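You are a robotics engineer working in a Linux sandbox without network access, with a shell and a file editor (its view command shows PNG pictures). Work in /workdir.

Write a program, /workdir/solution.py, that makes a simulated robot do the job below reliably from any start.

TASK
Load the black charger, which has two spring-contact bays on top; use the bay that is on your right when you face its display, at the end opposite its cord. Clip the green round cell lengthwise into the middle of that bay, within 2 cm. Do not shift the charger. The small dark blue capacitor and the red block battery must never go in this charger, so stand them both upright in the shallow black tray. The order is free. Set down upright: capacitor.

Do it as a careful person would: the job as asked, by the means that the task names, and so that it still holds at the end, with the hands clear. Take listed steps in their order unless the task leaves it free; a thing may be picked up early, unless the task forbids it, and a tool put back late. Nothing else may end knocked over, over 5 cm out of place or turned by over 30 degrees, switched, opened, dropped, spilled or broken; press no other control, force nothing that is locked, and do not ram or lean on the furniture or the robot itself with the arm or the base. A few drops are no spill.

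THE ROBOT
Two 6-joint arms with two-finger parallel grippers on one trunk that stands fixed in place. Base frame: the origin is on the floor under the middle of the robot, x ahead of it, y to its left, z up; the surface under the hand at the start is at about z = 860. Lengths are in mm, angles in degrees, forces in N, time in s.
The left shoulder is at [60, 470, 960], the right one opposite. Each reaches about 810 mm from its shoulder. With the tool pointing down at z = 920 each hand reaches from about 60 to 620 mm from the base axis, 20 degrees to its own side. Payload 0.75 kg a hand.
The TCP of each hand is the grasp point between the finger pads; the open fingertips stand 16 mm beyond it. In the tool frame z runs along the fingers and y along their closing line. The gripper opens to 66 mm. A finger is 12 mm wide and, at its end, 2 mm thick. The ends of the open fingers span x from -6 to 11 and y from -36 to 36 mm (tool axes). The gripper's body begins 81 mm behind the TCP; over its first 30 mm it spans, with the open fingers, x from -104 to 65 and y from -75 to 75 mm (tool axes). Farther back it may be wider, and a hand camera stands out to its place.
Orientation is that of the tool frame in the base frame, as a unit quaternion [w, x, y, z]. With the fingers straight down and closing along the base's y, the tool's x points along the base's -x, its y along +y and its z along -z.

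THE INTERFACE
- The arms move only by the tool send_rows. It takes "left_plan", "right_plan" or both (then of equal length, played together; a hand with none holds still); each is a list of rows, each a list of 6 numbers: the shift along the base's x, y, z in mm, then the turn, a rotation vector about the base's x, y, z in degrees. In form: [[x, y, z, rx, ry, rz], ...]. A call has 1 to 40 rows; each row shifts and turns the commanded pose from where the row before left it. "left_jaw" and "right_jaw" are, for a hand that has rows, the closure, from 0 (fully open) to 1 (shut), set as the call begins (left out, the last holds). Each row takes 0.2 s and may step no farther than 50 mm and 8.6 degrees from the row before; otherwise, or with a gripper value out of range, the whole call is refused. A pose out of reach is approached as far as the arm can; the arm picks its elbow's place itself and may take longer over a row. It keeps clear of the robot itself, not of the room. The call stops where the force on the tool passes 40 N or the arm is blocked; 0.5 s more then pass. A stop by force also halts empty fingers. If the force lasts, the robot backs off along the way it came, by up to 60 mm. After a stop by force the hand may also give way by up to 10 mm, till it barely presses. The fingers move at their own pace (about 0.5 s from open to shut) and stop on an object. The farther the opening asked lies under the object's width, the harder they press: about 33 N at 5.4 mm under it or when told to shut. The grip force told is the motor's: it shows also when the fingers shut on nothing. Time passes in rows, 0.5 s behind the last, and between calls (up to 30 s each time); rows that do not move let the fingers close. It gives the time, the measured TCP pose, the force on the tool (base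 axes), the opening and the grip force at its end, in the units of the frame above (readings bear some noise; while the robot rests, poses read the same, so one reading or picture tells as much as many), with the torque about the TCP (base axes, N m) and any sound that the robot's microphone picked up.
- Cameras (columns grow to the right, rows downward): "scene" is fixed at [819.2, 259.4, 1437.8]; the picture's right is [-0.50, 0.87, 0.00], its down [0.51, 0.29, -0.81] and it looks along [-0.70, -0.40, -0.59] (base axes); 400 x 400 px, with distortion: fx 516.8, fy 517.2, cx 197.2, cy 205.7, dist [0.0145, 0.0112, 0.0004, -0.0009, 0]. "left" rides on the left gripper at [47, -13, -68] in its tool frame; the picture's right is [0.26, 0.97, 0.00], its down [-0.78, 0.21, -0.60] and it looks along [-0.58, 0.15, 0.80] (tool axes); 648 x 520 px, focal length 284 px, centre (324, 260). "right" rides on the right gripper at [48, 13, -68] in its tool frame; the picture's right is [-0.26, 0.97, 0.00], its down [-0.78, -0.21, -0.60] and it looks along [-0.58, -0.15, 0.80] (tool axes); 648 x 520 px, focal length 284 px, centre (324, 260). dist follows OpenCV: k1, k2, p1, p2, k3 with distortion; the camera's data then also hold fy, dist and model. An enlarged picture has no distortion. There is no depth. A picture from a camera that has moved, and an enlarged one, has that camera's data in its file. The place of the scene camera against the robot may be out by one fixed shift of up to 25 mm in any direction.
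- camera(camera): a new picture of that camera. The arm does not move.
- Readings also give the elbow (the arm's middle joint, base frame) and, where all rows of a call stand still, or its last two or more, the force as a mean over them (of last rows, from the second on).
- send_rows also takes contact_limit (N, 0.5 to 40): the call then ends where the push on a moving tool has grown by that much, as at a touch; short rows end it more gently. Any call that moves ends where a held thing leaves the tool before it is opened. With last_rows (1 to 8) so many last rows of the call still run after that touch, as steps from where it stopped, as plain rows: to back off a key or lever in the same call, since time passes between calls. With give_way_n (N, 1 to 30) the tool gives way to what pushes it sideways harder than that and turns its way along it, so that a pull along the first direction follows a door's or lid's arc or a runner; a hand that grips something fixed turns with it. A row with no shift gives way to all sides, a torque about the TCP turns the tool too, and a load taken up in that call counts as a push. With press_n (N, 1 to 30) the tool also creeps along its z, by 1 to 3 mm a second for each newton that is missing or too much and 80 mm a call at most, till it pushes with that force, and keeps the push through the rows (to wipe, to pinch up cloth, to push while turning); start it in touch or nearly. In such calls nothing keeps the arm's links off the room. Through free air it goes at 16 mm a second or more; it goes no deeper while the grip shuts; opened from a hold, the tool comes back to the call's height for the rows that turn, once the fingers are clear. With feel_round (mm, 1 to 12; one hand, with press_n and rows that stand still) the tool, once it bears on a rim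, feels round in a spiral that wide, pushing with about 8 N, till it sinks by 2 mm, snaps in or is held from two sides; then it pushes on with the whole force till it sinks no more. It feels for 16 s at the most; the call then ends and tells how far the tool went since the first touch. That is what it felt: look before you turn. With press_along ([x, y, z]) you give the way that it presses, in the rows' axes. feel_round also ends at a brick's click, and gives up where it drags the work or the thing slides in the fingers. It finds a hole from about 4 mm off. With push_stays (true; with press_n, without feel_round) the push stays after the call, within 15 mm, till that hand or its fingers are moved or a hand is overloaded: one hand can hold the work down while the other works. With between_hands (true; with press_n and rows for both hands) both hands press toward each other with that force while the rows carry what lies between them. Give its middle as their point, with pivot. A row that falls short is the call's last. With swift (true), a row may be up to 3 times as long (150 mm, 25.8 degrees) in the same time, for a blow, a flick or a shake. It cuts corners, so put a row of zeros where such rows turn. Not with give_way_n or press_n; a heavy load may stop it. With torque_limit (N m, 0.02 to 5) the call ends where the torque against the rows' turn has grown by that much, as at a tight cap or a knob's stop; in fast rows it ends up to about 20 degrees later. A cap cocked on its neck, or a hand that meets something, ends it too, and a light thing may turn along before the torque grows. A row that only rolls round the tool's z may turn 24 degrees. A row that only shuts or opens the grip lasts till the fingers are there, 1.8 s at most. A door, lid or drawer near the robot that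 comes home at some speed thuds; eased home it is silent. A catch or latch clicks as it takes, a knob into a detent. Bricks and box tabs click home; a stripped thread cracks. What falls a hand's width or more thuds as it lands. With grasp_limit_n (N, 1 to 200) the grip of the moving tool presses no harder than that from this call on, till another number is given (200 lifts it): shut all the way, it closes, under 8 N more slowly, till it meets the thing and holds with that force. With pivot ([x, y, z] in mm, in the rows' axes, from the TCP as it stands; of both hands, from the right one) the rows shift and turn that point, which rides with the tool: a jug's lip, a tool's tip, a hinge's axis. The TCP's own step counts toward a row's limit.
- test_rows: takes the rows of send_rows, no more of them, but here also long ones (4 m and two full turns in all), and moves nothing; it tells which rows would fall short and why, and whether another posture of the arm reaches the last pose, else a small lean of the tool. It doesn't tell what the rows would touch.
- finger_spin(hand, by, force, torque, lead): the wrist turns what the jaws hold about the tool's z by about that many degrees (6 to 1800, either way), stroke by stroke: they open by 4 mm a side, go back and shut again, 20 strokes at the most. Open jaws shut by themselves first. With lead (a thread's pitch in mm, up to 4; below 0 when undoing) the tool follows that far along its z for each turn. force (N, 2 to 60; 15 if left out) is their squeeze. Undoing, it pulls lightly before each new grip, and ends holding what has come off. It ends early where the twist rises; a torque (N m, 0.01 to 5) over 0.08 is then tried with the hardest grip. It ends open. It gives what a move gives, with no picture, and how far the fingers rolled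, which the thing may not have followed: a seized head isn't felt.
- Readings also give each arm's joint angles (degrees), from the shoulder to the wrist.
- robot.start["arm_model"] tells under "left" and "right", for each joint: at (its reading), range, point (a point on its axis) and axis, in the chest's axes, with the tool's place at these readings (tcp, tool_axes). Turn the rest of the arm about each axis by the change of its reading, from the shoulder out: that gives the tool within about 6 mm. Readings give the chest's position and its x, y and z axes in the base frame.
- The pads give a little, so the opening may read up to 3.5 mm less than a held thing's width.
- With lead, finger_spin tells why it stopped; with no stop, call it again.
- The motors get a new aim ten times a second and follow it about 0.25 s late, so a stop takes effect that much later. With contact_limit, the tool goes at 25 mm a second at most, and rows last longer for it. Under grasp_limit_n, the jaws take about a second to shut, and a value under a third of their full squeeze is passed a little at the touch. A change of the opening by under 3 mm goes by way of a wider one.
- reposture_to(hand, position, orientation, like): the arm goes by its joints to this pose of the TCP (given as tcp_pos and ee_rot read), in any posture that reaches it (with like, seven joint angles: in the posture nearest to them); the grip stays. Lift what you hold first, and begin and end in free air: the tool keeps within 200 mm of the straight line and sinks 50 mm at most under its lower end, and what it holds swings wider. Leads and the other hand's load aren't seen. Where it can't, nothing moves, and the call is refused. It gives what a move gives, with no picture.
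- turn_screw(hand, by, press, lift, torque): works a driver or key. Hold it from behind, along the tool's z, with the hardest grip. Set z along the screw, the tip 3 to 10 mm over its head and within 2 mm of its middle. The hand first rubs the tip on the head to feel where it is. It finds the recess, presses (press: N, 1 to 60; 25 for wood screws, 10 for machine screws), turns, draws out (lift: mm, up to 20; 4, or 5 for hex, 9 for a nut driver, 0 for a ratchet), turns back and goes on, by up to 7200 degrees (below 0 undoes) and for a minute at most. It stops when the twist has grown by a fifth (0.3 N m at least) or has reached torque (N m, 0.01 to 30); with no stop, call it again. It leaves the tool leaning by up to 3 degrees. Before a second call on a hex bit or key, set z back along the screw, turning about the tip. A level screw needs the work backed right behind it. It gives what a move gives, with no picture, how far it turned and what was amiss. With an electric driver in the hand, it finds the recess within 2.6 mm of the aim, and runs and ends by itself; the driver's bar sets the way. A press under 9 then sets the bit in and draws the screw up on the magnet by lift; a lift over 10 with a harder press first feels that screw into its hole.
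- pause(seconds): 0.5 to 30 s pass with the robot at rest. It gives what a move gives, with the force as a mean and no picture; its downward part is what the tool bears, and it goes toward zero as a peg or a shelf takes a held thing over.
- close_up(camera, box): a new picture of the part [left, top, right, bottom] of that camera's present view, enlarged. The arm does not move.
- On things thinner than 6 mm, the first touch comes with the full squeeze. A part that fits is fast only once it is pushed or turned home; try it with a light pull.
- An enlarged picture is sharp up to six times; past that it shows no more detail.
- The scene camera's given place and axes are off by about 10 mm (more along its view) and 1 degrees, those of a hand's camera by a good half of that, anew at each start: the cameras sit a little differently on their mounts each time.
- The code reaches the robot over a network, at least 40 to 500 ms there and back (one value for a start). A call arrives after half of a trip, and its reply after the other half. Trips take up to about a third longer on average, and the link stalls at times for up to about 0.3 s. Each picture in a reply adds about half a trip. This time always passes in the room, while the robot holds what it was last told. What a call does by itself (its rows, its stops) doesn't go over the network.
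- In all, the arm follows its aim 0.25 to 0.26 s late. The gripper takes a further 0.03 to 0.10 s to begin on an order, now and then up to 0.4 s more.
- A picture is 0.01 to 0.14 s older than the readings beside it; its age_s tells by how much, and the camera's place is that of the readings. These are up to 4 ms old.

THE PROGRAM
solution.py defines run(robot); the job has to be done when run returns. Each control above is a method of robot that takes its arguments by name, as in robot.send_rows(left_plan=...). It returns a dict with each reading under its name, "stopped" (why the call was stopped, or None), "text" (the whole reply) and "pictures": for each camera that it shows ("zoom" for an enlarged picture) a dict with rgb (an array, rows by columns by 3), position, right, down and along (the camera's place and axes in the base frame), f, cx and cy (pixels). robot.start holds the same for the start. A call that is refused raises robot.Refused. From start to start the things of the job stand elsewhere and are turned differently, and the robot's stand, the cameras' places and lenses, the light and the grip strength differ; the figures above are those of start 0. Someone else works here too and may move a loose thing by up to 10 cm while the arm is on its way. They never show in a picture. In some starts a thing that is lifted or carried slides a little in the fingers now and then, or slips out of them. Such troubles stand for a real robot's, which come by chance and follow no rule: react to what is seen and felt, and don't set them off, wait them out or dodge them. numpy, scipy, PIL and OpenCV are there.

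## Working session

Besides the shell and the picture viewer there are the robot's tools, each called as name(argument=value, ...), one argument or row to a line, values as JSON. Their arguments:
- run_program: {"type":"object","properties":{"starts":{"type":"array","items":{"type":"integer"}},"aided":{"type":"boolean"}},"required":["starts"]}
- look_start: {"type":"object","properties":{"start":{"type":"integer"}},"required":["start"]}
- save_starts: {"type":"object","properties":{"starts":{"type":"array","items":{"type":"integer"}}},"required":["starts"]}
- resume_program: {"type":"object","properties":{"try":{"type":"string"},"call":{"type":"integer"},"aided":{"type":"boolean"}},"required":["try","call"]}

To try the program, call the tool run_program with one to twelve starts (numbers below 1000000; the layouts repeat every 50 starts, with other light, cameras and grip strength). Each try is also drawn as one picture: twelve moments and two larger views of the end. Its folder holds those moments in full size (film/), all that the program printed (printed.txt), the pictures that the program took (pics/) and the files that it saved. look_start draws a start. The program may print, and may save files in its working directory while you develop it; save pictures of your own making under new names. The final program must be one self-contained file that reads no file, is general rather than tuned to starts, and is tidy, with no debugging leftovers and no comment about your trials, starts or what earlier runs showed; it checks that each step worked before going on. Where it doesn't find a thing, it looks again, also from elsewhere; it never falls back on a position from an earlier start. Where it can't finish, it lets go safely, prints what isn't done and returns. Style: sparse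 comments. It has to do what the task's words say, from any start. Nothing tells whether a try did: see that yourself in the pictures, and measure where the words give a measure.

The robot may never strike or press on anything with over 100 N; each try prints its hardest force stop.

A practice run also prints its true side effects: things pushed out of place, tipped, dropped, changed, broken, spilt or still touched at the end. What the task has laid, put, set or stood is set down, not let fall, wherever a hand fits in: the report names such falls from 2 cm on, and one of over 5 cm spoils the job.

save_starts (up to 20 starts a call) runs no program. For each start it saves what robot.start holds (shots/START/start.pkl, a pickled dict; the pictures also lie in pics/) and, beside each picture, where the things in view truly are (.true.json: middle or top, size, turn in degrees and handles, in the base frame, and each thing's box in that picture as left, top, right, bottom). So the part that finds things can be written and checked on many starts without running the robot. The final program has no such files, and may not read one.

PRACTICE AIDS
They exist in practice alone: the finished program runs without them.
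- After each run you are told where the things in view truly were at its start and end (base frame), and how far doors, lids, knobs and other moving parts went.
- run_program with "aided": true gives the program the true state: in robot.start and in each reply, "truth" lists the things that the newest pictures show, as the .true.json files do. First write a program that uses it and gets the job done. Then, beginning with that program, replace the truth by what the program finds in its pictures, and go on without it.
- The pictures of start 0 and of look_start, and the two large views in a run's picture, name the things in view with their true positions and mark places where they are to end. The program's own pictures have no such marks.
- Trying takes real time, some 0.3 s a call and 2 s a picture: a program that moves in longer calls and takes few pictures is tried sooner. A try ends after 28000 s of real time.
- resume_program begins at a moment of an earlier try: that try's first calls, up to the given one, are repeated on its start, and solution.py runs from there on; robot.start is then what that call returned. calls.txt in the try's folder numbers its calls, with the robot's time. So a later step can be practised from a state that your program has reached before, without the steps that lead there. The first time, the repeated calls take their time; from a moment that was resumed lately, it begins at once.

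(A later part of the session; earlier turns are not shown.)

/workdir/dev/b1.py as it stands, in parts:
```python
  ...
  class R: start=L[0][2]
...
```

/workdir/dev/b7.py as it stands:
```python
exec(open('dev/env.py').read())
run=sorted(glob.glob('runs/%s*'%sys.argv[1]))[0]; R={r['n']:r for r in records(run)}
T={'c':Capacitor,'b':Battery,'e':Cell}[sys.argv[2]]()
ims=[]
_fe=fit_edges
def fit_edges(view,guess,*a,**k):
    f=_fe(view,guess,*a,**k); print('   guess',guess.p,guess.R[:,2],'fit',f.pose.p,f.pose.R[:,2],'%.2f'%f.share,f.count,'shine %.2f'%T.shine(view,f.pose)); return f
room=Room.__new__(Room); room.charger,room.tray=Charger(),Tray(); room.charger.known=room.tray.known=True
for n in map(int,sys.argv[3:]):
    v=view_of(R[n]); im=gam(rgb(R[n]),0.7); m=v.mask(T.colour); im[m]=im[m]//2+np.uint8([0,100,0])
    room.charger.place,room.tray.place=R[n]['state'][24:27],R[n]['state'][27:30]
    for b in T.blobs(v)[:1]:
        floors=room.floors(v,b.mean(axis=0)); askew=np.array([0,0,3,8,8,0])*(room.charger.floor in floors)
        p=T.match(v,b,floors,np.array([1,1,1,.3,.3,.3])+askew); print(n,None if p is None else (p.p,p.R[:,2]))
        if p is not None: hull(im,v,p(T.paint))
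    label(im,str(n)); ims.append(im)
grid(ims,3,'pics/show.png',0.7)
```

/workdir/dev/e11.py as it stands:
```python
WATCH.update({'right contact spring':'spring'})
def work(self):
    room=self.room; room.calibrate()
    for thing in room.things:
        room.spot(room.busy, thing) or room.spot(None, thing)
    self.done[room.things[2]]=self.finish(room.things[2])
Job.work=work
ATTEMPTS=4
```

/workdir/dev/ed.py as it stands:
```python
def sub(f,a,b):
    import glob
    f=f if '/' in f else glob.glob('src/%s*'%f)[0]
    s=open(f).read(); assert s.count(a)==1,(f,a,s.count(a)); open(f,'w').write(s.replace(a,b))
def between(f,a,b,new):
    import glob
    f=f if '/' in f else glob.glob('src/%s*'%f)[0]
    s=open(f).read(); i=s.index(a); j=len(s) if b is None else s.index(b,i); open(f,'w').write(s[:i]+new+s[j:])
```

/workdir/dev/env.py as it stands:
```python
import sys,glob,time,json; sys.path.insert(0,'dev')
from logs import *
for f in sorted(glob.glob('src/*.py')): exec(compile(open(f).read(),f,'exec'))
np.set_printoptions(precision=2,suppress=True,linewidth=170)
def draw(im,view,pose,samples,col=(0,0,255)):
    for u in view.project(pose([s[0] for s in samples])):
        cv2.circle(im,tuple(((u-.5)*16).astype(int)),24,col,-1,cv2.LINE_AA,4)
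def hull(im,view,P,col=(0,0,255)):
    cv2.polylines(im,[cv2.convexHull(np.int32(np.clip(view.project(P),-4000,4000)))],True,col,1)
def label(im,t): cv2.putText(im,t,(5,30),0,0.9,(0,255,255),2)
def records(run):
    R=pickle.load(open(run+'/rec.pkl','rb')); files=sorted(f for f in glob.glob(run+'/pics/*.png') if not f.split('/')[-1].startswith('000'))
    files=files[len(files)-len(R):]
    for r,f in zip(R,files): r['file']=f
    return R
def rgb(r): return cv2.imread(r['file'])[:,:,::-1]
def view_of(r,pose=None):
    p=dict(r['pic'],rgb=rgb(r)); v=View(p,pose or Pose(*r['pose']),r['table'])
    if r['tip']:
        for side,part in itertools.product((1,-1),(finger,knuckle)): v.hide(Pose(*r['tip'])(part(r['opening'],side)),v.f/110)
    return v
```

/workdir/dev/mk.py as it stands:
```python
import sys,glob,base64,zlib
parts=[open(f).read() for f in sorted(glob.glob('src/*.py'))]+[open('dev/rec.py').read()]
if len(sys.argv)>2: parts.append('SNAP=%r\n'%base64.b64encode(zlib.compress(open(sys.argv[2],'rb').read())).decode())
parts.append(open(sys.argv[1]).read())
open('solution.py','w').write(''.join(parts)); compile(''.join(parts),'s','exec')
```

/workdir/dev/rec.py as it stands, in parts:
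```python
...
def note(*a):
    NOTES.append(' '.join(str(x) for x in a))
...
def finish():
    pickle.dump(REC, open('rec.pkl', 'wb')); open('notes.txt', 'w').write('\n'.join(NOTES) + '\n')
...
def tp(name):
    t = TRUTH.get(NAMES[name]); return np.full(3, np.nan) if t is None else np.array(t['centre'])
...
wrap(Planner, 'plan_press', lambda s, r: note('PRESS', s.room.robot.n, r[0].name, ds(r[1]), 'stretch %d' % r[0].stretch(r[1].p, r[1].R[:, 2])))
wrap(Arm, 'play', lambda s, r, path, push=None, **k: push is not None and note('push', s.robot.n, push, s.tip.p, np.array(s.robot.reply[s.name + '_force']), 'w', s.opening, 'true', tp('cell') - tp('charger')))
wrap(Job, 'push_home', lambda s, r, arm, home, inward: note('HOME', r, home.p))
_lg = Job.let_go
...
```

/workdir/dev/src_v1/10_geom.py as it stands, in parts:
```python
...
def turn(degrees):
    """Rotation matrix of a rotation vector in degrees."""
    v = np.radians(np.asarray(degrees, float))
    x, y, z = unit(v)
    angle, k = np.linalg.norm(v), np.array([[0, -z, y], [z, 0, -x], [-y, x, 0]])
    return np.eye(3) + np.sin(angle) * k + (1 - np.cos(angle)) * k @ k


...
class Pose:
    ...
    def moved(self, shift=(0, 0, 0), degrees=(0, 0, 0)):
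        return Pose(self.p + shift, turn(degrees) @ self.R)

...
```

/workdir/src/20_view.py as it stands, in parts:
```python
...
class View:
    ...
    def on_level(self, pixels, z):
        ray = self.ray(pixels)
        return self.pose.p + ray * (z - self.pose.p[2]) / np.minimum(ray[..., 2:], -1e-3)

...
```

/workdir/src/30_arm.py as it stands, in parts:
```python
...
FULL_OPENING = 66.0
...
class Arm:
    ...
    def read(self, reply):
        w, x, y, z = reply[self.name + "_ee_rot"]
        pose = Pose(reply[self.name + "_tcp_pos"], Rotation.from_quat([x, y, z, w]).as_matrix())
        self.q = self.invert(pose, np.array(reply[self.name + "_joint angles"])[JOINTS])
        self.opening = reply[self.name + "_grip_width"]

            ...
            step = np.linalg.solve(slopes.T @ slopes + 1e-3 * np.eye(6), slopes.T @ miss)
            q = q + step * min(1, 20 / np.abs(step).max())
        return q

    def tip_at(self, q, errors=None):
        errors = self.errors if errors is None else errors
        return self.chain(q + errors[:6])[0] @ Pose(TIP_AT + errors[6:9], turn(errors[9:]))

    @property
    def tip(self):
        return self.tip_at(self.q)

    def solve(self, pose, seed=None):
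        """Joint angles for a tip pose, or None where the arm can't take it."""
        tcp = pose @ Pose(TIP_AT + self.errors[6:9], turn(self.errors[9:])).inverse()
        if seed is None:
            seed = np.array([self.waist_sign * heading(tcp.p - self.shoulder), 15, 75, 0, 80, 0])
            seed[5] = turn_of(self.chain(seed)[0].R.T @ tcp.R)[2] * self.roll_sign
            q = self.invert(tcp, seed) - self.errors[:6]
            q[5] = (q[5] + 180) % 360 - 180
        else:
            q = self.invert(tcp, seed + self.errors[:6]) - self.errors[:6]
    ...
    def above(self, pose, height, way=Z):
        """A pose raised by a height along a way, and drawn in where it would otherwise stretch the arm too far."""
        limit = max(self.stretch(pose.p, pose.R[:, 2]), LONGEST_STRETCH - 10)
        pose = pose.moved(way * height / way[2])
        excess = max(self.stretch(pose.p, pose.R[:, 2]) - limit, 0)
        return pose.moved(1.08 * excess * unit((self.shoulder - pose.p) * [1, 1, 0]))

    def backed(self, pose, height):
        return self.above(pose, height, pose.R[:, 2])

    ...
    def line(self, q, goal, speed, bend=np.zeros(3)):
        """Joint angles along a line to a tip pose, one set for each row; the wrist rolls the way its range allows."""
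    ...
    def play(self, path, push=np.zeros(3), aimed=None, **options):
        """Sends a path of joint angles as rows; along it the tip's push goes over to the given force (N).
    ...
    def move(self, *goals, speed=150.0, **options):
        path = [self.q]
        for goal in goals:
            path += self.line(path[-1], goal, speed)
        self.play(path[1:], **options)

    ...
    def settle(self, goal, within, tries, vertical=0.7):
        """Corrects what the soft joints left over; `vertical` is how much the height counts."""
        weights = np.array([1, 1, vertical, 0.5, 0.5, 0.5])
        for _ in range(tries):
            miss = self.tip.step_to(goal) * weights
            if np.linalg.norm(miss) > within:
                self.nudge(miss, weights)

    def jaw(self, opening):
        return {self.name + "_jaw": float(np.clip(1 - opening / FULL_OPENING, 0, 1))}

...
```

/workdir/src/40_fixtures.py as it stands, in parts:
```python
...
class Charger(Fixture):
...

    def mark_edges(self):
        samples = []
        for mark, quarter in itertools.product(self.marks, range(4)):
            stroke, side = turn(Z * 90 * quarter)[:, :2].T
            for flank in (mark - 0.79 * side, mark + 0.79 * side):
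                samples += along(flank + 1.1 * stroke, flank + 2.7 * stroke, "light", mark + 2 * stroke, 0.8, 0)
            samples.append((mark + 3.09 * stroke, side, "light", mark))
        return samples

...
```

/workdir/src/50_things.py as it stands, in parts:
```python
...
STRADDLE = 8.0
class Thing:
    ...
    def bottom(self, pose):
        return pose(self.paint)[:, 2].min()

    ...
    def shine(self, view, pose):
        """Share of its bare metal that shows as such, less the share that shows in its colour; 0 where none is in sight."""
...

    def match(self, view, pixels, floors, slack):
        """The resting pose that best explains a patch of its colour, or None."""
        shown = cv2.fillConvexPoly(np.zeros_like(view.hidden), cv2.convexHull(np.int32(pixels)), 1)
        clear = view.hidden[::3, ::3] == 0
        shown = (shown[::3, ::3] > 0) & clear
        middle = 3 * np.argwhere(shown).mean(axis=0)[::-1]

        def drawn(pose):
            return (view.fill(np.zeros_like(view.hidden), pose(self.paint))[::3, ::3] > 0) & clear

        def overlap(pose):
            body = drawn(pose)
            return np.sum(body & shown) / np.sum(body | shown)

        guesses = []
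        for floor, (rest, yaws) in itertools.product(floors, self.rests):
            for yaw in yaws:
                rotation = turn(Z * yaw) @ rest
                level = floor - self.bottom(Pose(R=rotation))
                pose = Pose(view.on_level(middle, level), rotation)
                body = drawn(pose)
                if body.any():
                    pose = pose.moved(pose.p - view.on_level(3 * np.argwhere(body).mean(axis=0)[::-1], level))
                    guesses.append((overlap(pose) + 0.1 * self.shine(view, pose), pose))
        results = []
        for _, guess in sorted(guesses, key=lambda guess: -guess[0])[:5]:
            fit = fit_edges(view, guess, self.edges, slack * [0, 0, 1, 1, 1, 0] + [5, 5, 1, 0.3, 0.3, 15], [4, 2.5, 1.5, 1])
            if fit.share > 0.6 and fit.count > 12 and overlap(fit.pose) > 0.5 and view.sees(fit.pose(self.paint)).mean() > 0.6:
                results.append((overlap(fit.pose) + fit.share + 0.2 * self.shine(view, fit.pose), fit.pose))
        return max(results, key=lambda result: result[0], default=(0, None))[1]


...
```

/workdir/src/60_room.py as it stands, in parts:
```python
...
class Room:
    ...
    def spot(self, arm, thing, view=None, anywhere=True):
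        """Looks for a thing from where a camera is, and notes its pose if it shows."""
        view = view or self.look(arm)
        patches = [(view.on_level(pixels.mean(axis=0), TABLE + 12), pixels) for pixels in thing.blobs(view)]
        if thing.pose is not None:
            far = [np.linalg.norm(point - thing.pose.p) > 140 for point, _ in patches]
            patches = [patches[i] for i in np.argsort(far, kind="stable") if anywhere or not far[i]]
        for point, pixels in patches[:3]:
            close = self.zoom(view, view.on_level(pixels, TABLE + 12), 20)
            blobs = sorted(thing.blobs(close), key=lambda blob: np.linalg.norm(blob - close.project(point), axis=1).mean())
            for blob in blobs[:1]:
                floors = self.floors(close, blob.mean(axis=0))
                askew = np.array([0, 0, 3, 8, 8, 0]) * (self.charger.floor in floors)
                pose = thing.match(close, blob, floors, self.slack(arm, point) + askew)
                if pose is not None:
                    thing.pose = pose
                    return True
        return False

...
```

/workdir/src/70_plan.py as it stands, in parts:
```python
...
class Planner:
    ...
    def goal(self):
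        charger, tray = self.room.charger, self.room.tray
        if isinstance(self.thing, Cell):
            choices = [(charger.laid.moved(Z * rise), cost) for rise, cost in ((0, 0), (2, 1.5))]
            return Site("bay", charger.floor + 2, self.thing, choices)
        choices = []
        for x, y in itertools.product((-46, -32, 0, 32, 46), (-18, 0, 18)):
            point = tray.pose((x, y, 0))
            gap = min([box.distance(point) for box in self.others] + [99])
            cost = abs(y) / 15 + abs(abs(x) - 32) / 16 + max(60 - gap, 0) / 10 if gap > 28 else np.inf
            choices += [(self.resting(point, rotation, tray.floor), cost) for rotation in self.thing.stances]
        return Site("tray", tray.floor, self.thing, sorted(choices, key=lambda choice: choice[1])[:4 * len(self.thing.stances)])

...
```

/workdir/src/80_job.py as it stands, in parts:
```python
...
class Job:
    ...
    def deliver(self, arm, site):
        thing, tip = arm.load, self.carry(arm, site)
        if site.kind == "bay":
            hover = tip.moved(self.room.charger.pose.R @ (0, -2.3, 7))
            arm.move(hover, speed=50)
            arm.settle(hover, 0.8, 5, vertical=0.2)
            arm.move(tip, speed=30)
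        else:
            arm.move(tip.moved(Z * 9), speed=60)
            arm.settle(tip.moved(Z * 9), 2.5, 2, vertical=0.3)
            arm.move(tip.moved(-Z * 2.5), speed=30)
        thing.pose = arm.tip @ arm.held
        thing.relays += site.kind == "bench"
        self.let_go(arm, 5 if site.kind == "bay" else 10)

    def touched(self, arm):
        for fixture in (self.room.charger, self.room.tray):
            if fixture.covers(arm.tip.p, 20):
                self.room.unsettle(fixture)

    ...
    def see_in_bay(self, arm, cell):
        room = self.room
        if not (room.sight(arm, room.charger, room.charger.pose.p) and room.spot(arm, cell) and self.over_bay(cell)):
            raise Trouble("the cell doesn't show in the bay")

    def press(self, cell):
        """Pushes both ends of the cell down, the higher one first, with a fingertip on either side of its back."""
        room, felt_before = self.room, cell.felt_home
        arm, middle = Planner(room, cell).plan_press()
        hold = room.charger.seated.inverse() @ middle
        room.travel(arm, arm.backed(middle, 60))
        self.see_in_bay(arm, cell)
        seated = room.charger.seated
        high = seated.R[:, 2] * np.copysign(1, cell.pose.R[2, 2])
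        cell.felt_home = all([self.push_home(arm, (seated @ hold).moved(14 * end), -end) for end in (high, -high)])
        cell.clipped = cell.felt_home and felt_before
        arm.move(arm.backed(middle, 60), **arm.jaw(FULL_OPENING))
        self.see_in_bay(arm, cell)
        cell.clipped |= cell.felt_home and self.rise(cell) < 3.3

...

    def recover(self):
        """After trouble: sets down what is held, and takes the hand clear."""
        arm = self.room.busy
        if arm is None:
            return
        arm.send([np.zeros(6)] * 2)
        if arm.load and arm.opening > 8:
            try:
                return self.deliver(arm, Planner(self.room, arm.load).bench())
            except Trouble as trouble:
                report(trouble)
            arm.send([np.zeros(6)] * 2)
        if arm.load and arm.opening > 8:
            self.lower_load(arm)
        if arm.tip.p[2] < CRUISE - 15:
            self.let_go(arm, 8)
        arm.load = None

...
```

```bash
cd /workdir && cat dev/ed.py && cp -r src dev/src_v2 && python3 - <<'E'
exec(open('dev/ed.py').read())
sub('50','''    def match(self, view, pixels, floors, slack):
        """The resting pose that best explains a patch of its colour, or None."""''','''    def match(self, view, pixels, floors, slack, likely=()):
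        """The resting pose that best explains a patch of its colour, or None; `likely` poses are always tried."""''')
sub('50','''        guesses = []
        for floor, (rest, yaws) in itertools.product(floors, self.rests):
            for yaw in yaws:
                rotation = turn(Z * yaw) @ rest
                level = floor - self.bottom(Pose(R=rotation))
                pose = Pose(view.on_level(middle, level), rotation)
                body = drawn(pose)
                if body.any():
                    pose = pose.moved(pose.p - view.on_level(3 * np.argwhere(body).mean(axis=0)[::-1], level))
                    guesses.append((overlap(pose) + 0.1 * self.shine(view, pose), pose))
        results = []
        for _, guess in sorted(guesses, key=lambda guess: -guess[0])[:5]:
''','''        def centred(rotation, level):
            pose = Pose(view.on_level(middle, level), rotation)
            body = np.argwhere(drawn(pose))
            return pose.moved(pose.p - view.on_level(3 * body.mean(axis=0)[::-1], level)) if len(body) else pose

        guesses = [centred(turn(Z * yaw) @ rest, floor - self.bottom(Pose(R=rest)))
                   for floor in floors for rest, yaws in self.rests for yaw in yaws]
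        guesses.sort(key=lambda pose: -overlap(pose) - 0.1 * self.shine(view, pose))
        results = []
        for guess in guesses[:5] + [centred(pose.R, pose.p[2]) for pose in likely]:
''')
sub('40','''    @property
    def laid(self):
        """Pose of a cell with its plus end down against the contact and its minus end just over the spring's ramp."""
        return self.pose @ Pose((17.5, 0.4, 8.5), turn(-X * 104))
''','''    def in_bay(self, rise, slope):
        """Pose of a cell in the right bay, plus to plus, with its middle above its seat and its minus end sloping up."""
        return self.pose @ Pose((17.5, 0, 0.5 + rise), turn(-X * (90 + slope)))
''')
sub('40','''    @property
    def seated(self):
        """Pose of a cell clipped into the right bay, plus to plus."""
        return self.pose @ Pose((17.5, 0, 0.5), turn(-X * 90))

''','')
sub('40','''    def mark_edges(self):''','''    @property
    def seated(self):
        return self.in_bay(0, 0)

    def mark_edges(self):''')
sub('70','choices = [(charger.laid.moved(Z * rise), cost) for rise, cost in ((0, 0), (2, 1.5))]','choices = [(charger.in_bay(rise, 14), cost) for rise, cost in ((8, 0), (10, 1.5))]')
sub('60','''                askew = np.array([0, 0, 3, 8, 8, 0]) * (self.charger.floor in floors)
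                pose = thing.match(close, blob, floors, self.slack(arm, point) + askew)
''','''                slack, likely = self.slack(arm, point), []
                if self.charger.floor in floors:
                    slack = slack + [0, 0, 3, 8, 8, 0]
                    likely = [self.charger.in_bay(*rest) for rest in ((0, 0), (5.5, 14), (3.5, -7)) if isinstance(thing, Cell)]
                pose = thing.match(close, blob, floors, slack, likely)
''')
sub('80','''            hover = tip.moved(self.room.charger.pose.R @ (0, -2.3, 7))
            arm.move(hover, speed=50)
            arm.settle(hover, 0.8, 5, vertical=0.2)
            arm.move(tip, speed=30)
''','''            hover, snug = (tip.moved(self.room.charger.pose.R @ shift) for shift in ((0, -2, 7), (0, 3.5, -1)))
            arm.move(hover, speed=50)
            arm.settle(hover, 0.8, 5, vertical=0.2)
            arm.move(tip, snug, speed=30)
''')
between('80','        seated = room.charger.seated\n        high','    def recover(self):','''        seated, slope = room.charger.seated, cell.pose.R[2, 2]
        high = seated.R[:, 2] * np.copysign(1, slope)
        pushes = [(high, np.clip(cell.pose.p[2] + 14 * abs(slope) - seated.p[2], 0, 9)), (-high, 0)]
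        cell.felt_home = all([self.push_home(arm, (seated @ hold).moved(14 * end), -end, rise) for end, rise in pushes])
        cell.clipped = cell.felt_home and felt_before
        arm.move(arm.backed(middle, 60), **arm.jaw(FULL_OPENING))
        self.see_in_bay(arm, cell)
        cell.clipped |= cell.felt_home and self.rise(cell) < 3.3

    def push_home(self, arm, home, inward, rise):
        """Pushes harder and harder, and towards the cell's middle; tells whether the tips came to rest at `home`."""
        arm.move(home.moved(Z * 15), speed=60, **arm.jaw(STRADDLE))
        arm.settle(home.moved(Z * 15), 1.0, 4, vertical=0.2)
        path = arm.line(arm.q, home.moved(Z * rise), 30)
        try:
            arm.play(path)
            for force in range(4, 26, 3):
                rise = min(rise, max(arm.tip.p[2] - home.p[2], 0))
                path += arm.line(path[-1], home.moved(Z * rise), 60)[-1:]
                arm.play(path[-1:] * 2, push=inward * min(0.7 * force, 5) - Z * force, aimed=path[-2])
                if arm.tip.p[2] < home.p[2] + 1 or arm.opening > STRADDLE + 3.5:
                    break
            left = arm.tip.p[2] - home.p[2]
            arm.play([arm.q] * 3, aimed=path[-1])
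        except Trouble:
            left = arm.tip.p[2] - home.p[2]
        self.touched(arm)
        arm.move(arm.above(arm.tip, home.p[2] + 16 - arm.tip.p[2]), speed=40, **arm.jaw(STRADDLE + 7))
        return -3.5 < left < 1.5

''')
E
sed -n '/def press/,/def recover/p' src/80_job.py | head -60
python3 - <<'E'
s=open('/workdir/dev/rec.py').read()
s=s.replace("'w', s.opening, 'true', tp('cell') - tp('charger')))","'w', s.opening, s.robot.reply[s.name + '_grip_force'], 'true', tp('cell') - tp('charger')))")
s=s.replace("lambda s, r, arm, home, inward: note('HOME', r, home.p))","lambda s, r, arm, home, inward, rise: note('HOME', r, home.p, 'rise %.1f' % rise))")
open('/workdir/dev/rec.py','w').write(s)
s=open('/workdir/dev/e11.py').read()
s=s.replace("self.done[room.things[2]]=self.finish(room.things[2])","self.finish(room.things[2]); self.done={room.things[2]:self.done[room.things[2]]}")
open('/workdir/dev/e11.py','w').write(s)
s=open('/workdir/dev/b7.py').read()
s=s.replace("+askew)","+askew,[room.charger.in_bay(*r) for r in ((0,0),(5.5,14),(3.5,-7))]*(room.charger.floor in floors))")
open('/workdir/dev/b7.py','w').write(s)
E
python3 dev/b7.py 023_start1 e 83 88 96 | cut -c1-140; python3 dev/b7.py 023_start15 e 80 142 | grep -v guess
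```

```text
def sub(f,a,b):
    import glob
    f=f if '/' in f else glob.glob('src/%s*'%f)[0]
    s=open(f).read(); assert s.count(a)==1,(f,a,s.count(a)); open(f,'w').write(s.replace(a,b))
def between(f,a,b,new):
    import glob
    f=f if '/' in f else glob.glob('src/%s*'%f)[0]
    s=open(f).read(); i=s.index(a); j=len(s) if b is None else s.index(b,i); open(f,'w').write(s[:i]+new+s[j:])
    def press(self, cell):
        """Pushes both ends of the cell down, the higher one first, with a fingertip on either side of its back."""
        room, felt_before = self.room, cell.felt_home
        arm, middle = Planner(room, cell).plan_press()
        hold = room.charger.seated.inverse() @ middle
        room.travel(arm, arm.backed(middle, 60))
        self.see_in_bay(arm, cell)
        seated, slope = room.charger.seated, cell.pose.R[2, 2]
        high = seated.R[:, 2] * np.copysign(1, slope)
        pushes = [(high, np.clip(cell.pose.p[2] + 14 * abs(slope) - seated.p[2], 0, 9)), (-high, 0)]
        cell.felt_home = all([self.push_home(arm, (seated @ hold).moved(14 * end), -end, rise) for end, rise in pushes])
        cell.clipped = cell.felt_home and felt_before
        arm.move(arm.backed(middle, 60), **arm.jaw(FULL_OPENING))
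        self.see_in_bay(arm, cell)
        cell.clipped |= cell.felt_home and self.rise(cell) < 3.3

    def push_home(self, arm, home, inward, rise):
        """Pushes harder and harder, and towards the cell's middle; tells whether the tips came to rest at `home`."""
        arm.move(home.moved(Z * 15), speed=60, **arm.jaw(STRADDLE))
        arm.settle(home.moved(Z * 15), 1.0, 4, vertical=0.2)
        path = arm.line(arm.q, home.moved(Z * rise), 30)
        try:
            arm.play(path)
            for force in range(4, 26, 3):
                rise = min(rise, max(arm.tip.p[2] - home.p[2], 0))
                path += arm.line(path[-1], home.moved(Z * rise), 60)[-1:]
                arm.play(path[-1:] * 2, push=inward * min(0.7 * force, 5) - Z * force, aimed=path[-2])
                if arm.tip.p[2] < home.p[2] + 1 or arm.opening > STRADDLE + 3.5:
                    break
            left = arm.tip.p[2] - home.p[2]
            arm.play([arm.q] * 3, aimed=path[-1])
        except Trouble:
            left = arm.tip.p[2] - home.p[2]
        self.touched(arm)
        arm.move(arm.above(arm.tip, home.p[2] + 16 - arm.tip.p[2]), speed=40, **arm.jaw(STRADDLE + 7))
        return -3.5 < left < 1.5

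    def recover(self):
   guess [498.84  31.93 909.5 ] [-0. -1.  0.] fit [498.78  36.83 911.11] [-0.01 -0.99  0.16] 0.81 51 shine -0.70
   guess [498.84  42.28 909.5 ] [0. 1. 0.] fit [498.75  43.31 911.14] [-0.01  1.    0.01] 0.77 41 shine -0.53
   guess [499.41  24.59 904.5 ] [-0. -1.  0.] fit [498.85  36.1  910.65] [-0.01 -0.99  0.17] 0.82 53 shine -0.70
   guess [499.44  34.87 904.5 ] [0. 1. 0.] fit [498.97  42.03 909.26] [-0.    1.   -0.04] 0.78 45 shine -0.70
   guess [499.91  35.34 904.5 ] [0.26 0.97 0.  ] fit [499.11  40.88 908.01] [ 0.    1.   -0.07] 0.77 46 shine -0.70
   guess [499.59  32.65 903.  ] [0.01 1.   0.  ] fit [499.11  38.89 906.89] [-0.    1.   -0.08] 0.68 40 shine -0.70
   guess [498.94  42.37 908.5 ] [ 0.01  0.97 -0.24] fit [498.91  47.82 909.23] [ 0.01  0.98 -0.21] 1.00 68 shine 0.97
   guess [499.23  37.12 906.5 ] [0.01 0.99 0.12] fit [498.85  42.27 909.97] [-0.    1.   -0.02] 0.75 43 shine -0.53
83 (array([498.91,  47.82, 909.23]), array([ 0.01,  0.98, -0.21]))
   guess [497.74  44.45 909.5 ] [0. 1. 0.] fit [497.48  44.87 910.8 ] [-0.02  1.    0.02] 0.77 49 shine -0.70
   guess [497.75  34.09 909.5 ] [-0. -1.  0.] fit [497.83  34.06 910.09] [ 0.03 -1.   -0.03] 0.84 52 shine -0.70
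   guess [498.73  29.06 904.5 ] [-0. -1.  0.] fit [497.94  33.34 909.5 ] [ 0.02 -1.   -0.02] 0.86 56 shine -0.70
   guess [498.74  39.42 904.5 ] [0. 1. 0.] fit [498.07  42.26 907.83] [-0.02  1.   -0.03] 0.71 46 shine -0.70
   guess [498.31  44.86 909.5 ] [0.26 0.97 0.  ] fit [497.48  44.86 910.8 ] [-0.02  1.    0.02] 0.77 49 shine -0.70
   guess [499.09  37.85 903.  ] [0.01 1.   0.  ] fit [498.01  42.17 907.72] [-0.02  1.   -0.03] 0.78 52 shine -0.70
   guess [497.84  44.94 908.5 ] [ 0.01  0.97 -0.24] fit [497.65  48.37 909.41] [ 0.01  0.98 -0.2 ] 1.00 74 shine 0.97
   guess [498.38  40.67 906.5 ] [0.01 0.99 0.12] fit [497.65  43.75 909.83] [-0.02  1.    0.01] 0.77 49 shine -0.70
88 (array([497.65,  48.37, 909.41]), array([ 0.01,  0.98, -0.2 ]))
   guess [497.36  45.31 909.5 ] [0. 1. 0.] fit [497.33  46.35 908.89] [ 0.    0.98 -0.18] 1.00 83 shine 0.59
   guess [499.47  43.27 904.5 ] [0. 1. 0.] fit [497.41  46.28 908.75] [ 0.    0.98 -0.18] 1.00 82 shine 0.73
   guess [497.39  34.83 909.5 ] [-0. -1.  0.] fit [497.83  35.18 909.62] [-0.05 -0.96  0.29] 1.00 83 shine -0.70
   guess [499.46  32.88 904.5 ] [-0. -1.  0.] fit [497.99  35.02 909.26] [-0.04 -0.96  0.27] 1.00 83 shine -0.70
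   guess [496.61  44.78 909.5 ] [-0.26  0.97  0.  ] fit [497.3   46.41 909.03] [ 0.    0.98 -0.18] 1.00 82 shine 0.73
   guess [500.1   42.72 903.  ] [0.01 1.   0.  ] fit [497.54  46.15 908.47] [ 0.01  0.98 -0.19] 1.00 83 shine 0.73
   guess [497.41  46.08 908.5 ] [ 0.01  0.97 -0.24] fit [497.44  46.23 908.65] [ 0.    0.98 -0.19] 1.00 82 shine 0.73
   guess [498.74  43.56 906.5 ] [0.01 0.99 0.12] fit [497.61  43.07 908.82] [-0.12  0.98  0.15] 0.68 50 shine -0.70
96 (array([497.54,  46.15, 908.47]), array([ 0.01,  0.98, -0.19]))
80 (array([504.38,   4.81, 909.26]), array([ 0.  ,  0.98, -0.2 ]))
142 (array([499.17,   5.26, 904.42]), array([-0.01,  1.  ,  0.04]))
```

```bash
cd /workdir && python3 dev/mk.py dev/e11.py && cat > dev/cell.sh <<'E'
for d in runs/$1_*; do echo == $d; awk '/^PLAN.* cell /{f=1} f' $d/notes.txt | grep -E "PRESS|push|STOP|PRINT|not yet|ARRIVED|~|PLAN|HOME|LAY" | grep -v "spring\|\(ARRIVED\|Done\|done\).*\(batt\|capa\)" | awk '/^push/{p=$0; sub(/\[[^]]*\] */,"",p); n++; next} /^HOME/{print "  " n, p, $0; n=0; next} {print}' | sed 's/  */ /g' | cut -c1-150; done
E
```

```text
(no output)
```

run_program(
  starts=[1,5,15,29],
  aided=true,
)

```text
start 1: the program ran to its end; ended at 153 s after 105 calls; force stops 0; side effects: none; picture: runs/024_start1/film.png
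truly, at the start (base frame, mm): rechargeable cell middle [330.0, -137.0, 867.0], turned 0.0 degrees; right charger bay top [498.0, 50.0, 896.0], turned 0.0 degrees; capacitor middle [420.0, 139.0, 875.0], turned -126.0 degrees; antistatic tray top [430.0, -200.0, 863.0], turned 0.0 degrees; block battery middle [390.0, 232.0, 884.0], turned -89.0 degrees; antistatic tray middle [430.0, -200.0, 871.0], turned 0.0 degrees; cell charger middle [480.0, 50.0, 883.0], turned 0.0 degrees; cell charger cord middle [501.0, 202.0, 878.0]; supply lead plug middle [588.0, 0.0, 863.0], turned -90.0 degrees; cell charger plug middle [490.0, 300.0, 881.0], turned 0.0 degrees; cleaning cloth middle [368.0, 368.0, 861.0]; antistatic brush middle [540.0, 220.0, 868.0], turned 0.0 degrees; four-port controller board middle [626.0, -324.0, 882.0], turned -90.0 degrees; fan push switch middle [680.0, -291.0, 903.0], slid to -0.0 (shut 0.0, open 3.0); blue audio board middle [585.0, 282.0, 865.0], turned -98.0 degrees; printed fan bracket middle [700.0, -301.0, 890.0], turned -94.0 degrees
truly, at the end (base frame, mm): rechargeable cell middle [498.0, 52.0, 903.0], turned 1.0 degrees; right charger bay top [498.0, 52.0, 896.0], turned 1.0 degrees; capacitor middle [420.0, 139.0, 875.0], turned -126.0 degrees; antistatic tray top [430.0, -200.0, 863.0], turned 0.0 degrees; block battery middle [390.0, 232.0, 884.0], turned -89.0 degrees; cleaning cloth middle [368.0, 368.0, 861.0]; cell charger plug middle [490.0, 300.0, 881.0], turned 0.0 degrees; antistatic tray middle [430.0, -200.0, 871.0], turned 0.0 degrees; cell charger cord middle [501.0, 203.0, 878.0]; lab beaker middle [575.0, 440.0, 907.0], turned -90.0 degrees; antistatic brush middle [540.0, 221.0, 868.0], turned -1.0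 degrees; blue audio board middle [585.0, 282.0, 865.0], turned -98.0 degrees; four-port controller board middle [626.0, -324.0, 882.0], turned -90.0 degrees; card loader board middle [640.0, -463.0, 882.0], turned -88.0 degrees; cell charger middle [480.0, 51.0, 883.0], turned 1.0 degrees; left contact spring middle [463.0, 26.0, 903.0], slid to -0.0 (shut 0.0, open 3.0)
truly, parts that move: fan push switch slides from 0 (shut) to 3 (open) mm: -0 at the start, -0 to -0 on the way, -0 at the end; ultrasonic bath power switch turns from -12 (shut) to 12 (open) degrees: -12 at the start, -12 to -12 on the way, -12 at the end; voltage dial turns from 0 (shut) to 240 (open) degrees: 0 at the start, 0 to 0 on the way, 0 at the end; left contact spring slides from 0 (shut) to 3 (open) mm: -0 at the start, -0 to -0 on the way, -0 at the end; right contact spring slides from 0 (shut) to 3 (open) mm: -0 at the start, -0 to 1.2 on the way, 1.2 at the end; disc hub turns from 0 (shut) to 360 (open) degrees: -0 at the start, -0 to -0 on the way, -0 at the end; fan rotor turns from 0 (shut) to 360 (open) degrees: 0 at the start, 0 to 0 on the way, 0 at the end
Done: the cell in the charger

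start 5: the program ran to its end; ended at 218 s after 158 calls; force stops 1, the hardest at 40 N; side effects: none; picture: runs/024_start5/film.png
truly, at the start (base frame, mm): rechargeable cell middle [318.0, -140.0, 867.0], turned 0.0 degrees; right charger bay top [448.0, 0.0, 896.0], turned 0.0 degrees; capacitor middle [440.0, 116.0, 875.0], turned -25.0 degrees; antistatic tray top [380.0, -250.0, 863.0], turned 0.0 degrees; block battery middle [295.0, 198.0, 884.0], turned 110.0 degrees; antistatic tray middle [380.0, -250.0, 871.0], turned 0.0 degrees; left contact spring middle [413.0, -25.0, 903.0], slid to -0.0 (shut 0.0, open 3.0); cell charger middle [430.0, 0.0, 883.0], turned 0.0 degrees; right contact spring middle [448.0, -25.0, 903.0], slid to -0.0 (shut 0.0, open 3.0); cell charger cord middle [459.0, 154.0, 876.0]; cell charger plug middle [440.0, 250.0, 881.0], turned 0.0 degrees; antistatic brush middle [490.0, 170.0, 868.0], turned 0.0 degrees; supply lead plug middle [538.0, -50.0, 863.0], turned -90.0 degrees; four-port controller board middle [576.0, -374.0, 882.0], turned -90.0 degrees; cleaning cloth middle [318.0, 318.0, 861.0]; fan push switch middle [630.0, -341.0, 903.0], slid to -0.0 (shut 0.0, open 3.0)
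truly, at the end (base frame, mm): rechargeable cell middle [447.0, 2.0, 908.0], turned -8.0 degrees; right charger bay top [448.0, 1.0, 896.0], turned 0.0 degrees; capacitor middle [440.0, 116.0, 875.0], turned -24.0 degrees; antistatic tray top [380.0, -250.0, 863.0], turned 0.0 degrees; block battery middle [295.0, 198.0, 884.0], turned 110.0 degrees; cleaning cloth middle [318.0, 318.0, 861.0]; antistatic tray middle [380.0, -250.0, 871.0], turned 0.0 degrees; cell charger plug middle [440.0, 250.0, 881.0], turned 0.0 degrees; four-port controller board middle [576.0, -374.0, 882.0], turned -90.0 degrees; cell charger cord middle [459.0, 154.0, 876.0]; antistatic brush middle [490.0, 171.0, 868.0], turned 0.0 degrees; blue audio board middle [535.0, 232.0, 865.0], turned -98.0 degrees; card loader board middle [590.0, -513.0, 882.0], turned -88.0 degrees; fan push switch middle [630.0, -341.0, 903.0], slid to -0.0 (shut 0.0, open 3.0); disc hub middle [620.0, -503.0, 919.0], turned to -0.0 degrees (shut 0.0, open 360.0); left contact spring middle [413.0, -25.0, 903.0], slid to -0.0 (shut 0.0, open 3.0)
truly, parts that move: left contact spring slides from 0 (shut) to 3 (open) mm: -0 at the start, -0 to -0 on the way, -0 at the end; right contact spring slides from 0 (shut) to 3 (open) mm: -0 at the start, -0 to 1.4 on the way, -0 at the end; fan push switch slides from 0 (shut) to 3 (open) mm: -0 at the start, -0 to -0 on the way, -0 at the end; ultrasonic bath power switch turns from -12 (shut) to 12 (open) degrees: -12 at the start, -12 to -12 on the way, -12 at the end; disc hub turns from 0 (shut) to 360 (open) degrees: -0 at the start, -0 to -0 on the way, -0 at the end; fan rotor turns from 0 (shut) to 360 (open) degrees: 0 at the start, 0 to 0 on the way,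 0 at the end; voltage dial turns from 0 (shut) to 240 (open) degrees: 0 at the start, 0 to 0 on the way, 0 at the end
TROUBLE 121 the cell doesn't show in the bay
NOT done: the cell in the charger

start 15: the program ran to its end; ended at 153 s after 104 calls; force stops 0; side effects: none; picture: runs/024_start15/film.png
truly, at the start (base frame, mm): rechargeable cell middle [321.0, -70.0, 867.0], turned 0.0 degrees; right charger bay top [498.0, 0.0, 896.0], turned 0.0 degrees; capacitor middle [429.0, 101.0, 875.0], turned 2.0 degrees; antistatic tray top [430.0, -250.0, 863.0], turned 0.0 degrees; block battery middle [339.0, 179.0, 884.0], turned -104.0 degrees; antistatic tray middle [430.0, -250.0, 871.0], turned 0.0 degrees; left contact spring middle [463.0, -25.0, 903.0], slid to -0.0 (shut 0.0, open 3.0); cell charger middle [480.0, 0.0, 883.0], turned 0.0 degrees; right contact spring middle [498.0, -25.0, 903.0], slid to -0.0 (shut 0.0, open 3.0); cell charger cord middle [501.0, 152.0, 878.0]; cleaning cloth middle [368.0, 318.0, 861.0]; cell charger plug middle [490.0, 250.0, 881.0], turned 0.0 degrees; antistatic brush middle [540.0, 170.0, 868.0], turned 0.0 degrees; supply lead plug middle [588.0, -50.0, 863.0], turned -90.0 degrees; four-port controller board middle [626.0, -374.0, 882.0], turned -90.0 degrees; fan push switch middle [680.0, -341.0, 903.0], slid to -0.0 (shut 0.0, open 3.0)
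truly, at the end (base frame, mm): rechargeable cell middle [498.0, 8.0, 903.0], turned 2.0 degrees; right charger bay top [498.0, 8.0, 896.0], turned 2.0 degrees; capacitor middle [429.0, 101.0, 875.0], turned 2.0 degrees; antistatic tray top [430.0, -250.0, 863.0], turned 0.0 degrees; block battery middle [339.0, 179.0, 884.0], turned -104.0 degrees; cleaning cloth middle [368.0, 318.0, 861.0]; antistatic tray middle [430.0, -250.0, 871.0], turned 0.0 degrees; cell charger cord middle [501.0, 157.0, 878.0]; four-port controller board middle [626.0, -374.0, 882.0], turned -90.0 degrees
truly, parts that move: left contact spring slides from 0 (shut) to 3 (open) mm: -0 at the start, -0 to -0 on the way, -0 at the end; right contact spring slides from 0 (shut) to 3 (open) mm: -0 at the start, -0 to 1.2 on the way, 1.2 at the end; fan push switch slides from 0 (shut) to 3 (open) mm: -0 at the start, -0 to -0 on the way, -0 at the end; bath start button slides from 0 (shut) to 2 (open) mm: -0 at the start, -0 to -0 on the way, -0 at the end; ultrasonic bath power switch turns from -12 (shut) to 12 (open) degrees: -12 at the start, -12 to -12 on the way, -12 at the end; disc hub turns from 0 (shut) to 360 (open) degrees: -0 at the start, -0 to -0 on the way, -0 at the end; reset lever turns from 0 (shut) to 22 (open) degrees: -0 at the start, -0 to -0 on the way, -0 at the end; voltage dial turns from 0 (shut) to 240 (open) degrees: 0 at the start, 0 to 0 on the way, 0 at the end
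Done: the cell in the charger

start 29: the program ran to its end; ended at 144 s after 103 calls; force stops 0; side effects: none; picture: runs/024_start29/film.png
truly, at the start (base frame, mm): rechargeable cell middle [409.0, -27.0, 867.0], turned 0.0 degrees; right charger bay top [498.0, 0.0, 896.0], turned 0.0 degrees; capacitor middle [444.0, 92.0, 875.0], turned 164.0 degrees; antistatic tray top [430.0, -250.0, 863.0], turned 0.0 degrees; block battery middle [403.0, 224.0, 884.0], turned 179.0 degrees; antistatic tray middle [430.0, -250.0, 871.0], turned 0.0 degrees; left contact spring middle [463.0, -25.0, 903.0], slid to -0.0 (shut 0.0, open 3.0); cell charger middle [480.0, 0.0, 883.0], turned 0.0 degrees; cell charger cord middle [501.0, 152.0, 878.0]; cleaning cloth middle [368.0, 318.0, 861.0]; cell charger plug middle [490.0, 250.0, 881.0], turned 0.0 degrees; antistatic brush middle [540.0, 170.0, 868.0], turned 0.0 degrees; supply lead plug middle [588.0, -50.0, 863.0], turned -90.0 degrees; blue audio board middle [585.0, 232.0, 865.0], turned -98.0 degrees; four-port controller board middle [626.0, -374.0, 882.0], turned -90.0 degrees; supply lead middle [666.0, 49.0, 863.0]
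truly, at the end (base frame, mm): rechargeable cell middle [499.0, 1.0, 903.0], turned 0.0 degrees; right charger bay top [498.0, 0.0, 896.0], turned 0.0 degrees; capacitor middle [444.0, 92.0, 875.0], turned 164.0 degrees; antistatic tray top [430.0, -250.0, 863.0], turned 0.0 degrees; block battery middle [403.0, 224.0, 884.0], turned 179.0 degrees; cleaning cloth middle [368.0, 318.0, 861.0]; antistatic tray middle [430.0, -250.0, 871.0], turned 0.0 degrees; cell charger plug middle [490.0, 250.0, 881.0], turned 0.0 degrees; lab beaker middle [575.0, 390.0, 907.0], turned -90.0 degrees; cell charger cord middle [501.0, 152.0, 878.0]; antistatic brush middle [540.0, 170.0, 868.0], turned 0.0 degrees; four-port controller board middle [626.0, -374.0, 882.0], turned -90.0 degrees; blue audio board middle [585.0, 232.0, 865.0], turned -98.0 degrees; left contact spring middle [463.0, -25.0, 903.0], slid to -0.0 (shut 0.0, open 3.0)
truly, parts that move: left contact spring slides from 0 (shut) to 3 (open) mm: -0 at the start, -0 to -0 on the way, -0 at the end; bath start button slides from 0 (shut) to 2 (open) mm: -0 at the start, -0 to -0 on the way, -0 at the end; ultrasonic bath power switch turns from -12 (shut) to 12 (open) degrees: -12 at the start, -12 to -12 on the way, -12 at the end; right contact spring slides from 0 (shut) to 3 (open) mm: -0 at the start, -0 to 1.1 on the way, 1.1 at the end; fan push switch slides from 0 (shut) to 3 (open) mm: -0 at the start, -0 to -0 on the way, -0 at the end; disc hub turns from 0 (shut) to 360 (open) degrees: -0 at the start, -0 to -0 on the way, -0 at the end; voltage dial turns from 0 (shut) to 240 (open) degrees: 0 at the start, 0 to 0 on the way, 0 at the end
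Done: the cell in the charger
```

```bash
cd /workdir; sh dev/cell.sh 024
```

```text
== runs/024_start1
PLAN 51 cell left open 30 [ 331.4 -140. 864.9] y-96 p-29 r9 bay cost 9.2
 ~ 71 CHARGER 480 51 883 yaw 1.0 tilt 0
LAY 71 model [16.5 2.9 7.6] true [17. 1. 27.] [896.0, 924.0]
not yet 78 cell [16.3 2.8 6.7] [ 1.1 56. -12.2] true [16. 1. 25.] [895.0, 921.0]
PRESS 78 left [498.6 40.8 911.2] y-92 p-29 r4 stretch 548
 ~ 87 rechargeable cell 498 52 903 yaw 1.0 tilt 1
 2 push 87 [501. 32.7 910.8] [ 15.3 -14.5 16.5] w 8.2 0.7 true [18. 1. 20.] HOME True [499.3 27.3 911.2] rise 9.0
 1 push 93 [499.1 54.4 910.4] [-0.1 5. 10.3] w 8.3 1.0 true [18. 1. 20.] HOME True [499.3 55.3 911.2] rise 0.0
ARRIVED 104 cell [16.6 3. 0.2] [-0.3 57.3 1.5] true [18. 1. 20.] [896.0, 910.0]
PRINT Done: the cell in the charger
== runs/024_start15
PLAN 50 cell left open 30 [326.5 -69. 861. ] y-89 p-19 r0 bay cost 5.1
 ~ 69 CHARGER 480 2 883 yaw 1.0 tilt 0
LAY 69 model [16.9 2.7 6.5] true [16. 1. 27.] [896.0, 923.0]
 ~ 70 CHARGER 479 2 883 yaw 1.0 tilt 0
not yet 76 cell [16.3 2.2 6.3] [ 0.4 56. -11.9] true [17. 1. 25.] [895.0, 921.0]
PRESS 76 left [503.4 0.4 911.9] y-93 p-39 r4 stretch 552
 ~ 85 rechargeable cell 496 3 903 yaw 1.0 tilt 12
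 ~ 85 CHARGER 480 3 883 yaw 1.0 tilt 0
 ~ 87 rechargeable cell 498 8 903 yaw 2.0 tilt 2
 ~ 87 CHARGER 480 7 883 yaw 2.0 tilt 0
 2 push 86 [506.9 -5.5 912.7] [ 3. -5.2 15.5] w 8.6 0.0 true [17. 0. 20.] HOME True [503.5 -13.4 911.9] rise 8.7
 1 push 92 [503.7 14.2 911.3] [-12. 11.5 6.3] w 7.8 1.9 true [18. 1. 20.] HOME True [503.3 14.6 911.9] rise 0.0
ARRIVED 103 cell [17.3 2.4 1.7] [-1.5 57.3 0.7] true [18. 1. 20.] [896.0, 910.0]
PRINT Done: the cell in the charger
== runs/024_start29
PLAN 48 cell left open 22 [418.9 -25. 863.4] y-96 p-18 r20 bay cost 8.2
LAY 70 model [19.4 1.9 9.6] true [20. 1. 29.] [898.0, 927.0]
 ~ 71 rechargeable cell 499 1 908 yaw -2.0 tilt 19
not yet 77 cell [18.9 1. 6.3] [ -2.1 56. -12.1] true [19. 1. 25.] [894.0, 922.0]
PRESS 77 left [505.1 -0.5 911.9] y-93 p-39 r4 stretch 554
 ~ 85 rechargeable cell 499 1 903 yaw 0.0 tilt 30
 1 push 85 [507. -9.2 910.7] [-7. 4.7 3.7] w 9.2 1.4 true [19. 1. 20.] HOME True [505.7 -14.9 911.9] rise 8.2
 1 push 91 [506.6 13.5 910.6] [ 6.8 -0.8 8.8] w 9.3 1.9 true [19. 1. 20.] HOME True [505.3 13.1 911.9] rise 0.0
ARRIVED 102 cell [18.7 1.3 0.4] [-1. 57.3 0.4] true [19. 1. 20.] [893.0, 912.0]
PRINT Done: the cell in the charger
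== runs/024_start5
PLAN 51 cell right open 30 [ 321.9 -139.3 864.4] y90 p-29 r5 bay cost 5.7
LAY 79 model [15.3 2.6 8.6] true [16. -5. 29.] [899.0, 924.0]
 ~ 80 rechargeable cell 447 -4 909 yaw 0.0 tilt 17
not yet 87 cell [15.8 -4.4 6.6] [ -1.3 53.9 -19.3] true [17. -4. 26.] [895.0, 923.0]
PRESS 87 right [439.8 -3.3 910.4] y93 p-19 r-4 stretch 556
 STOP 101 stopped in row 2 (right hand): the force on the tool passed its limit at 40 N (the readings are from after the stop); the commanded pose is 
 6 push 100 [432.5 -8.1 915.5] [15.6 15.7 27.4] w 9.1 4.1 true [14. -5. 24.] HOME False [439.8 -17.2 910.4] rise 9.0
 STOP 106 stopped in row 3 (right hand): the held thing left the tool; the commanded pose is now the measured one
 1 push 105 [440.1 11. 910.3] [1.3 4.8 9.3] w 9.3 13.9 true [14. -6. 25.] HOME True [439.1 10.8 910.4] rise 0.0
not yet 116 cell [13.4 -7. 5.8] [ 12.9 53.6 -15.8] true [13. -7. 25.] [893.0, 924.0]
PRESS 116 right [439.8 -2.1 910.4] y92 p-19 r-4 stretch 557
PRINT TROUBLE 121 the cell doesn't show in the bay
not yet 126 cell [13.5 -7.7 7.5] [ 13. 53.5 -15.8] true [13. -7. 25.] [893.0, 924.0]
PLAN 126 cell right open 30 [436.5 -14.2 908.5] y78 p-23 r-2 bay cost 2.4
 ~ 150 CHARGER 430 1 883 yaw 0.0 tilt 0
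LAY 150 model [18.4 2.7 9.7] true [18. 1. 29.] [897.0, 927.0]
 ~ 151 rechargeable cell 447 2 908 yaw -8.0 tilt 32
not yet 157 cell [16.4 -1.2 6.4] [ -0.6 55.2 -15.3] true [17. 1. 25.] [893.0, 923.0]
PRINT NOT done: the cell in the charger
```

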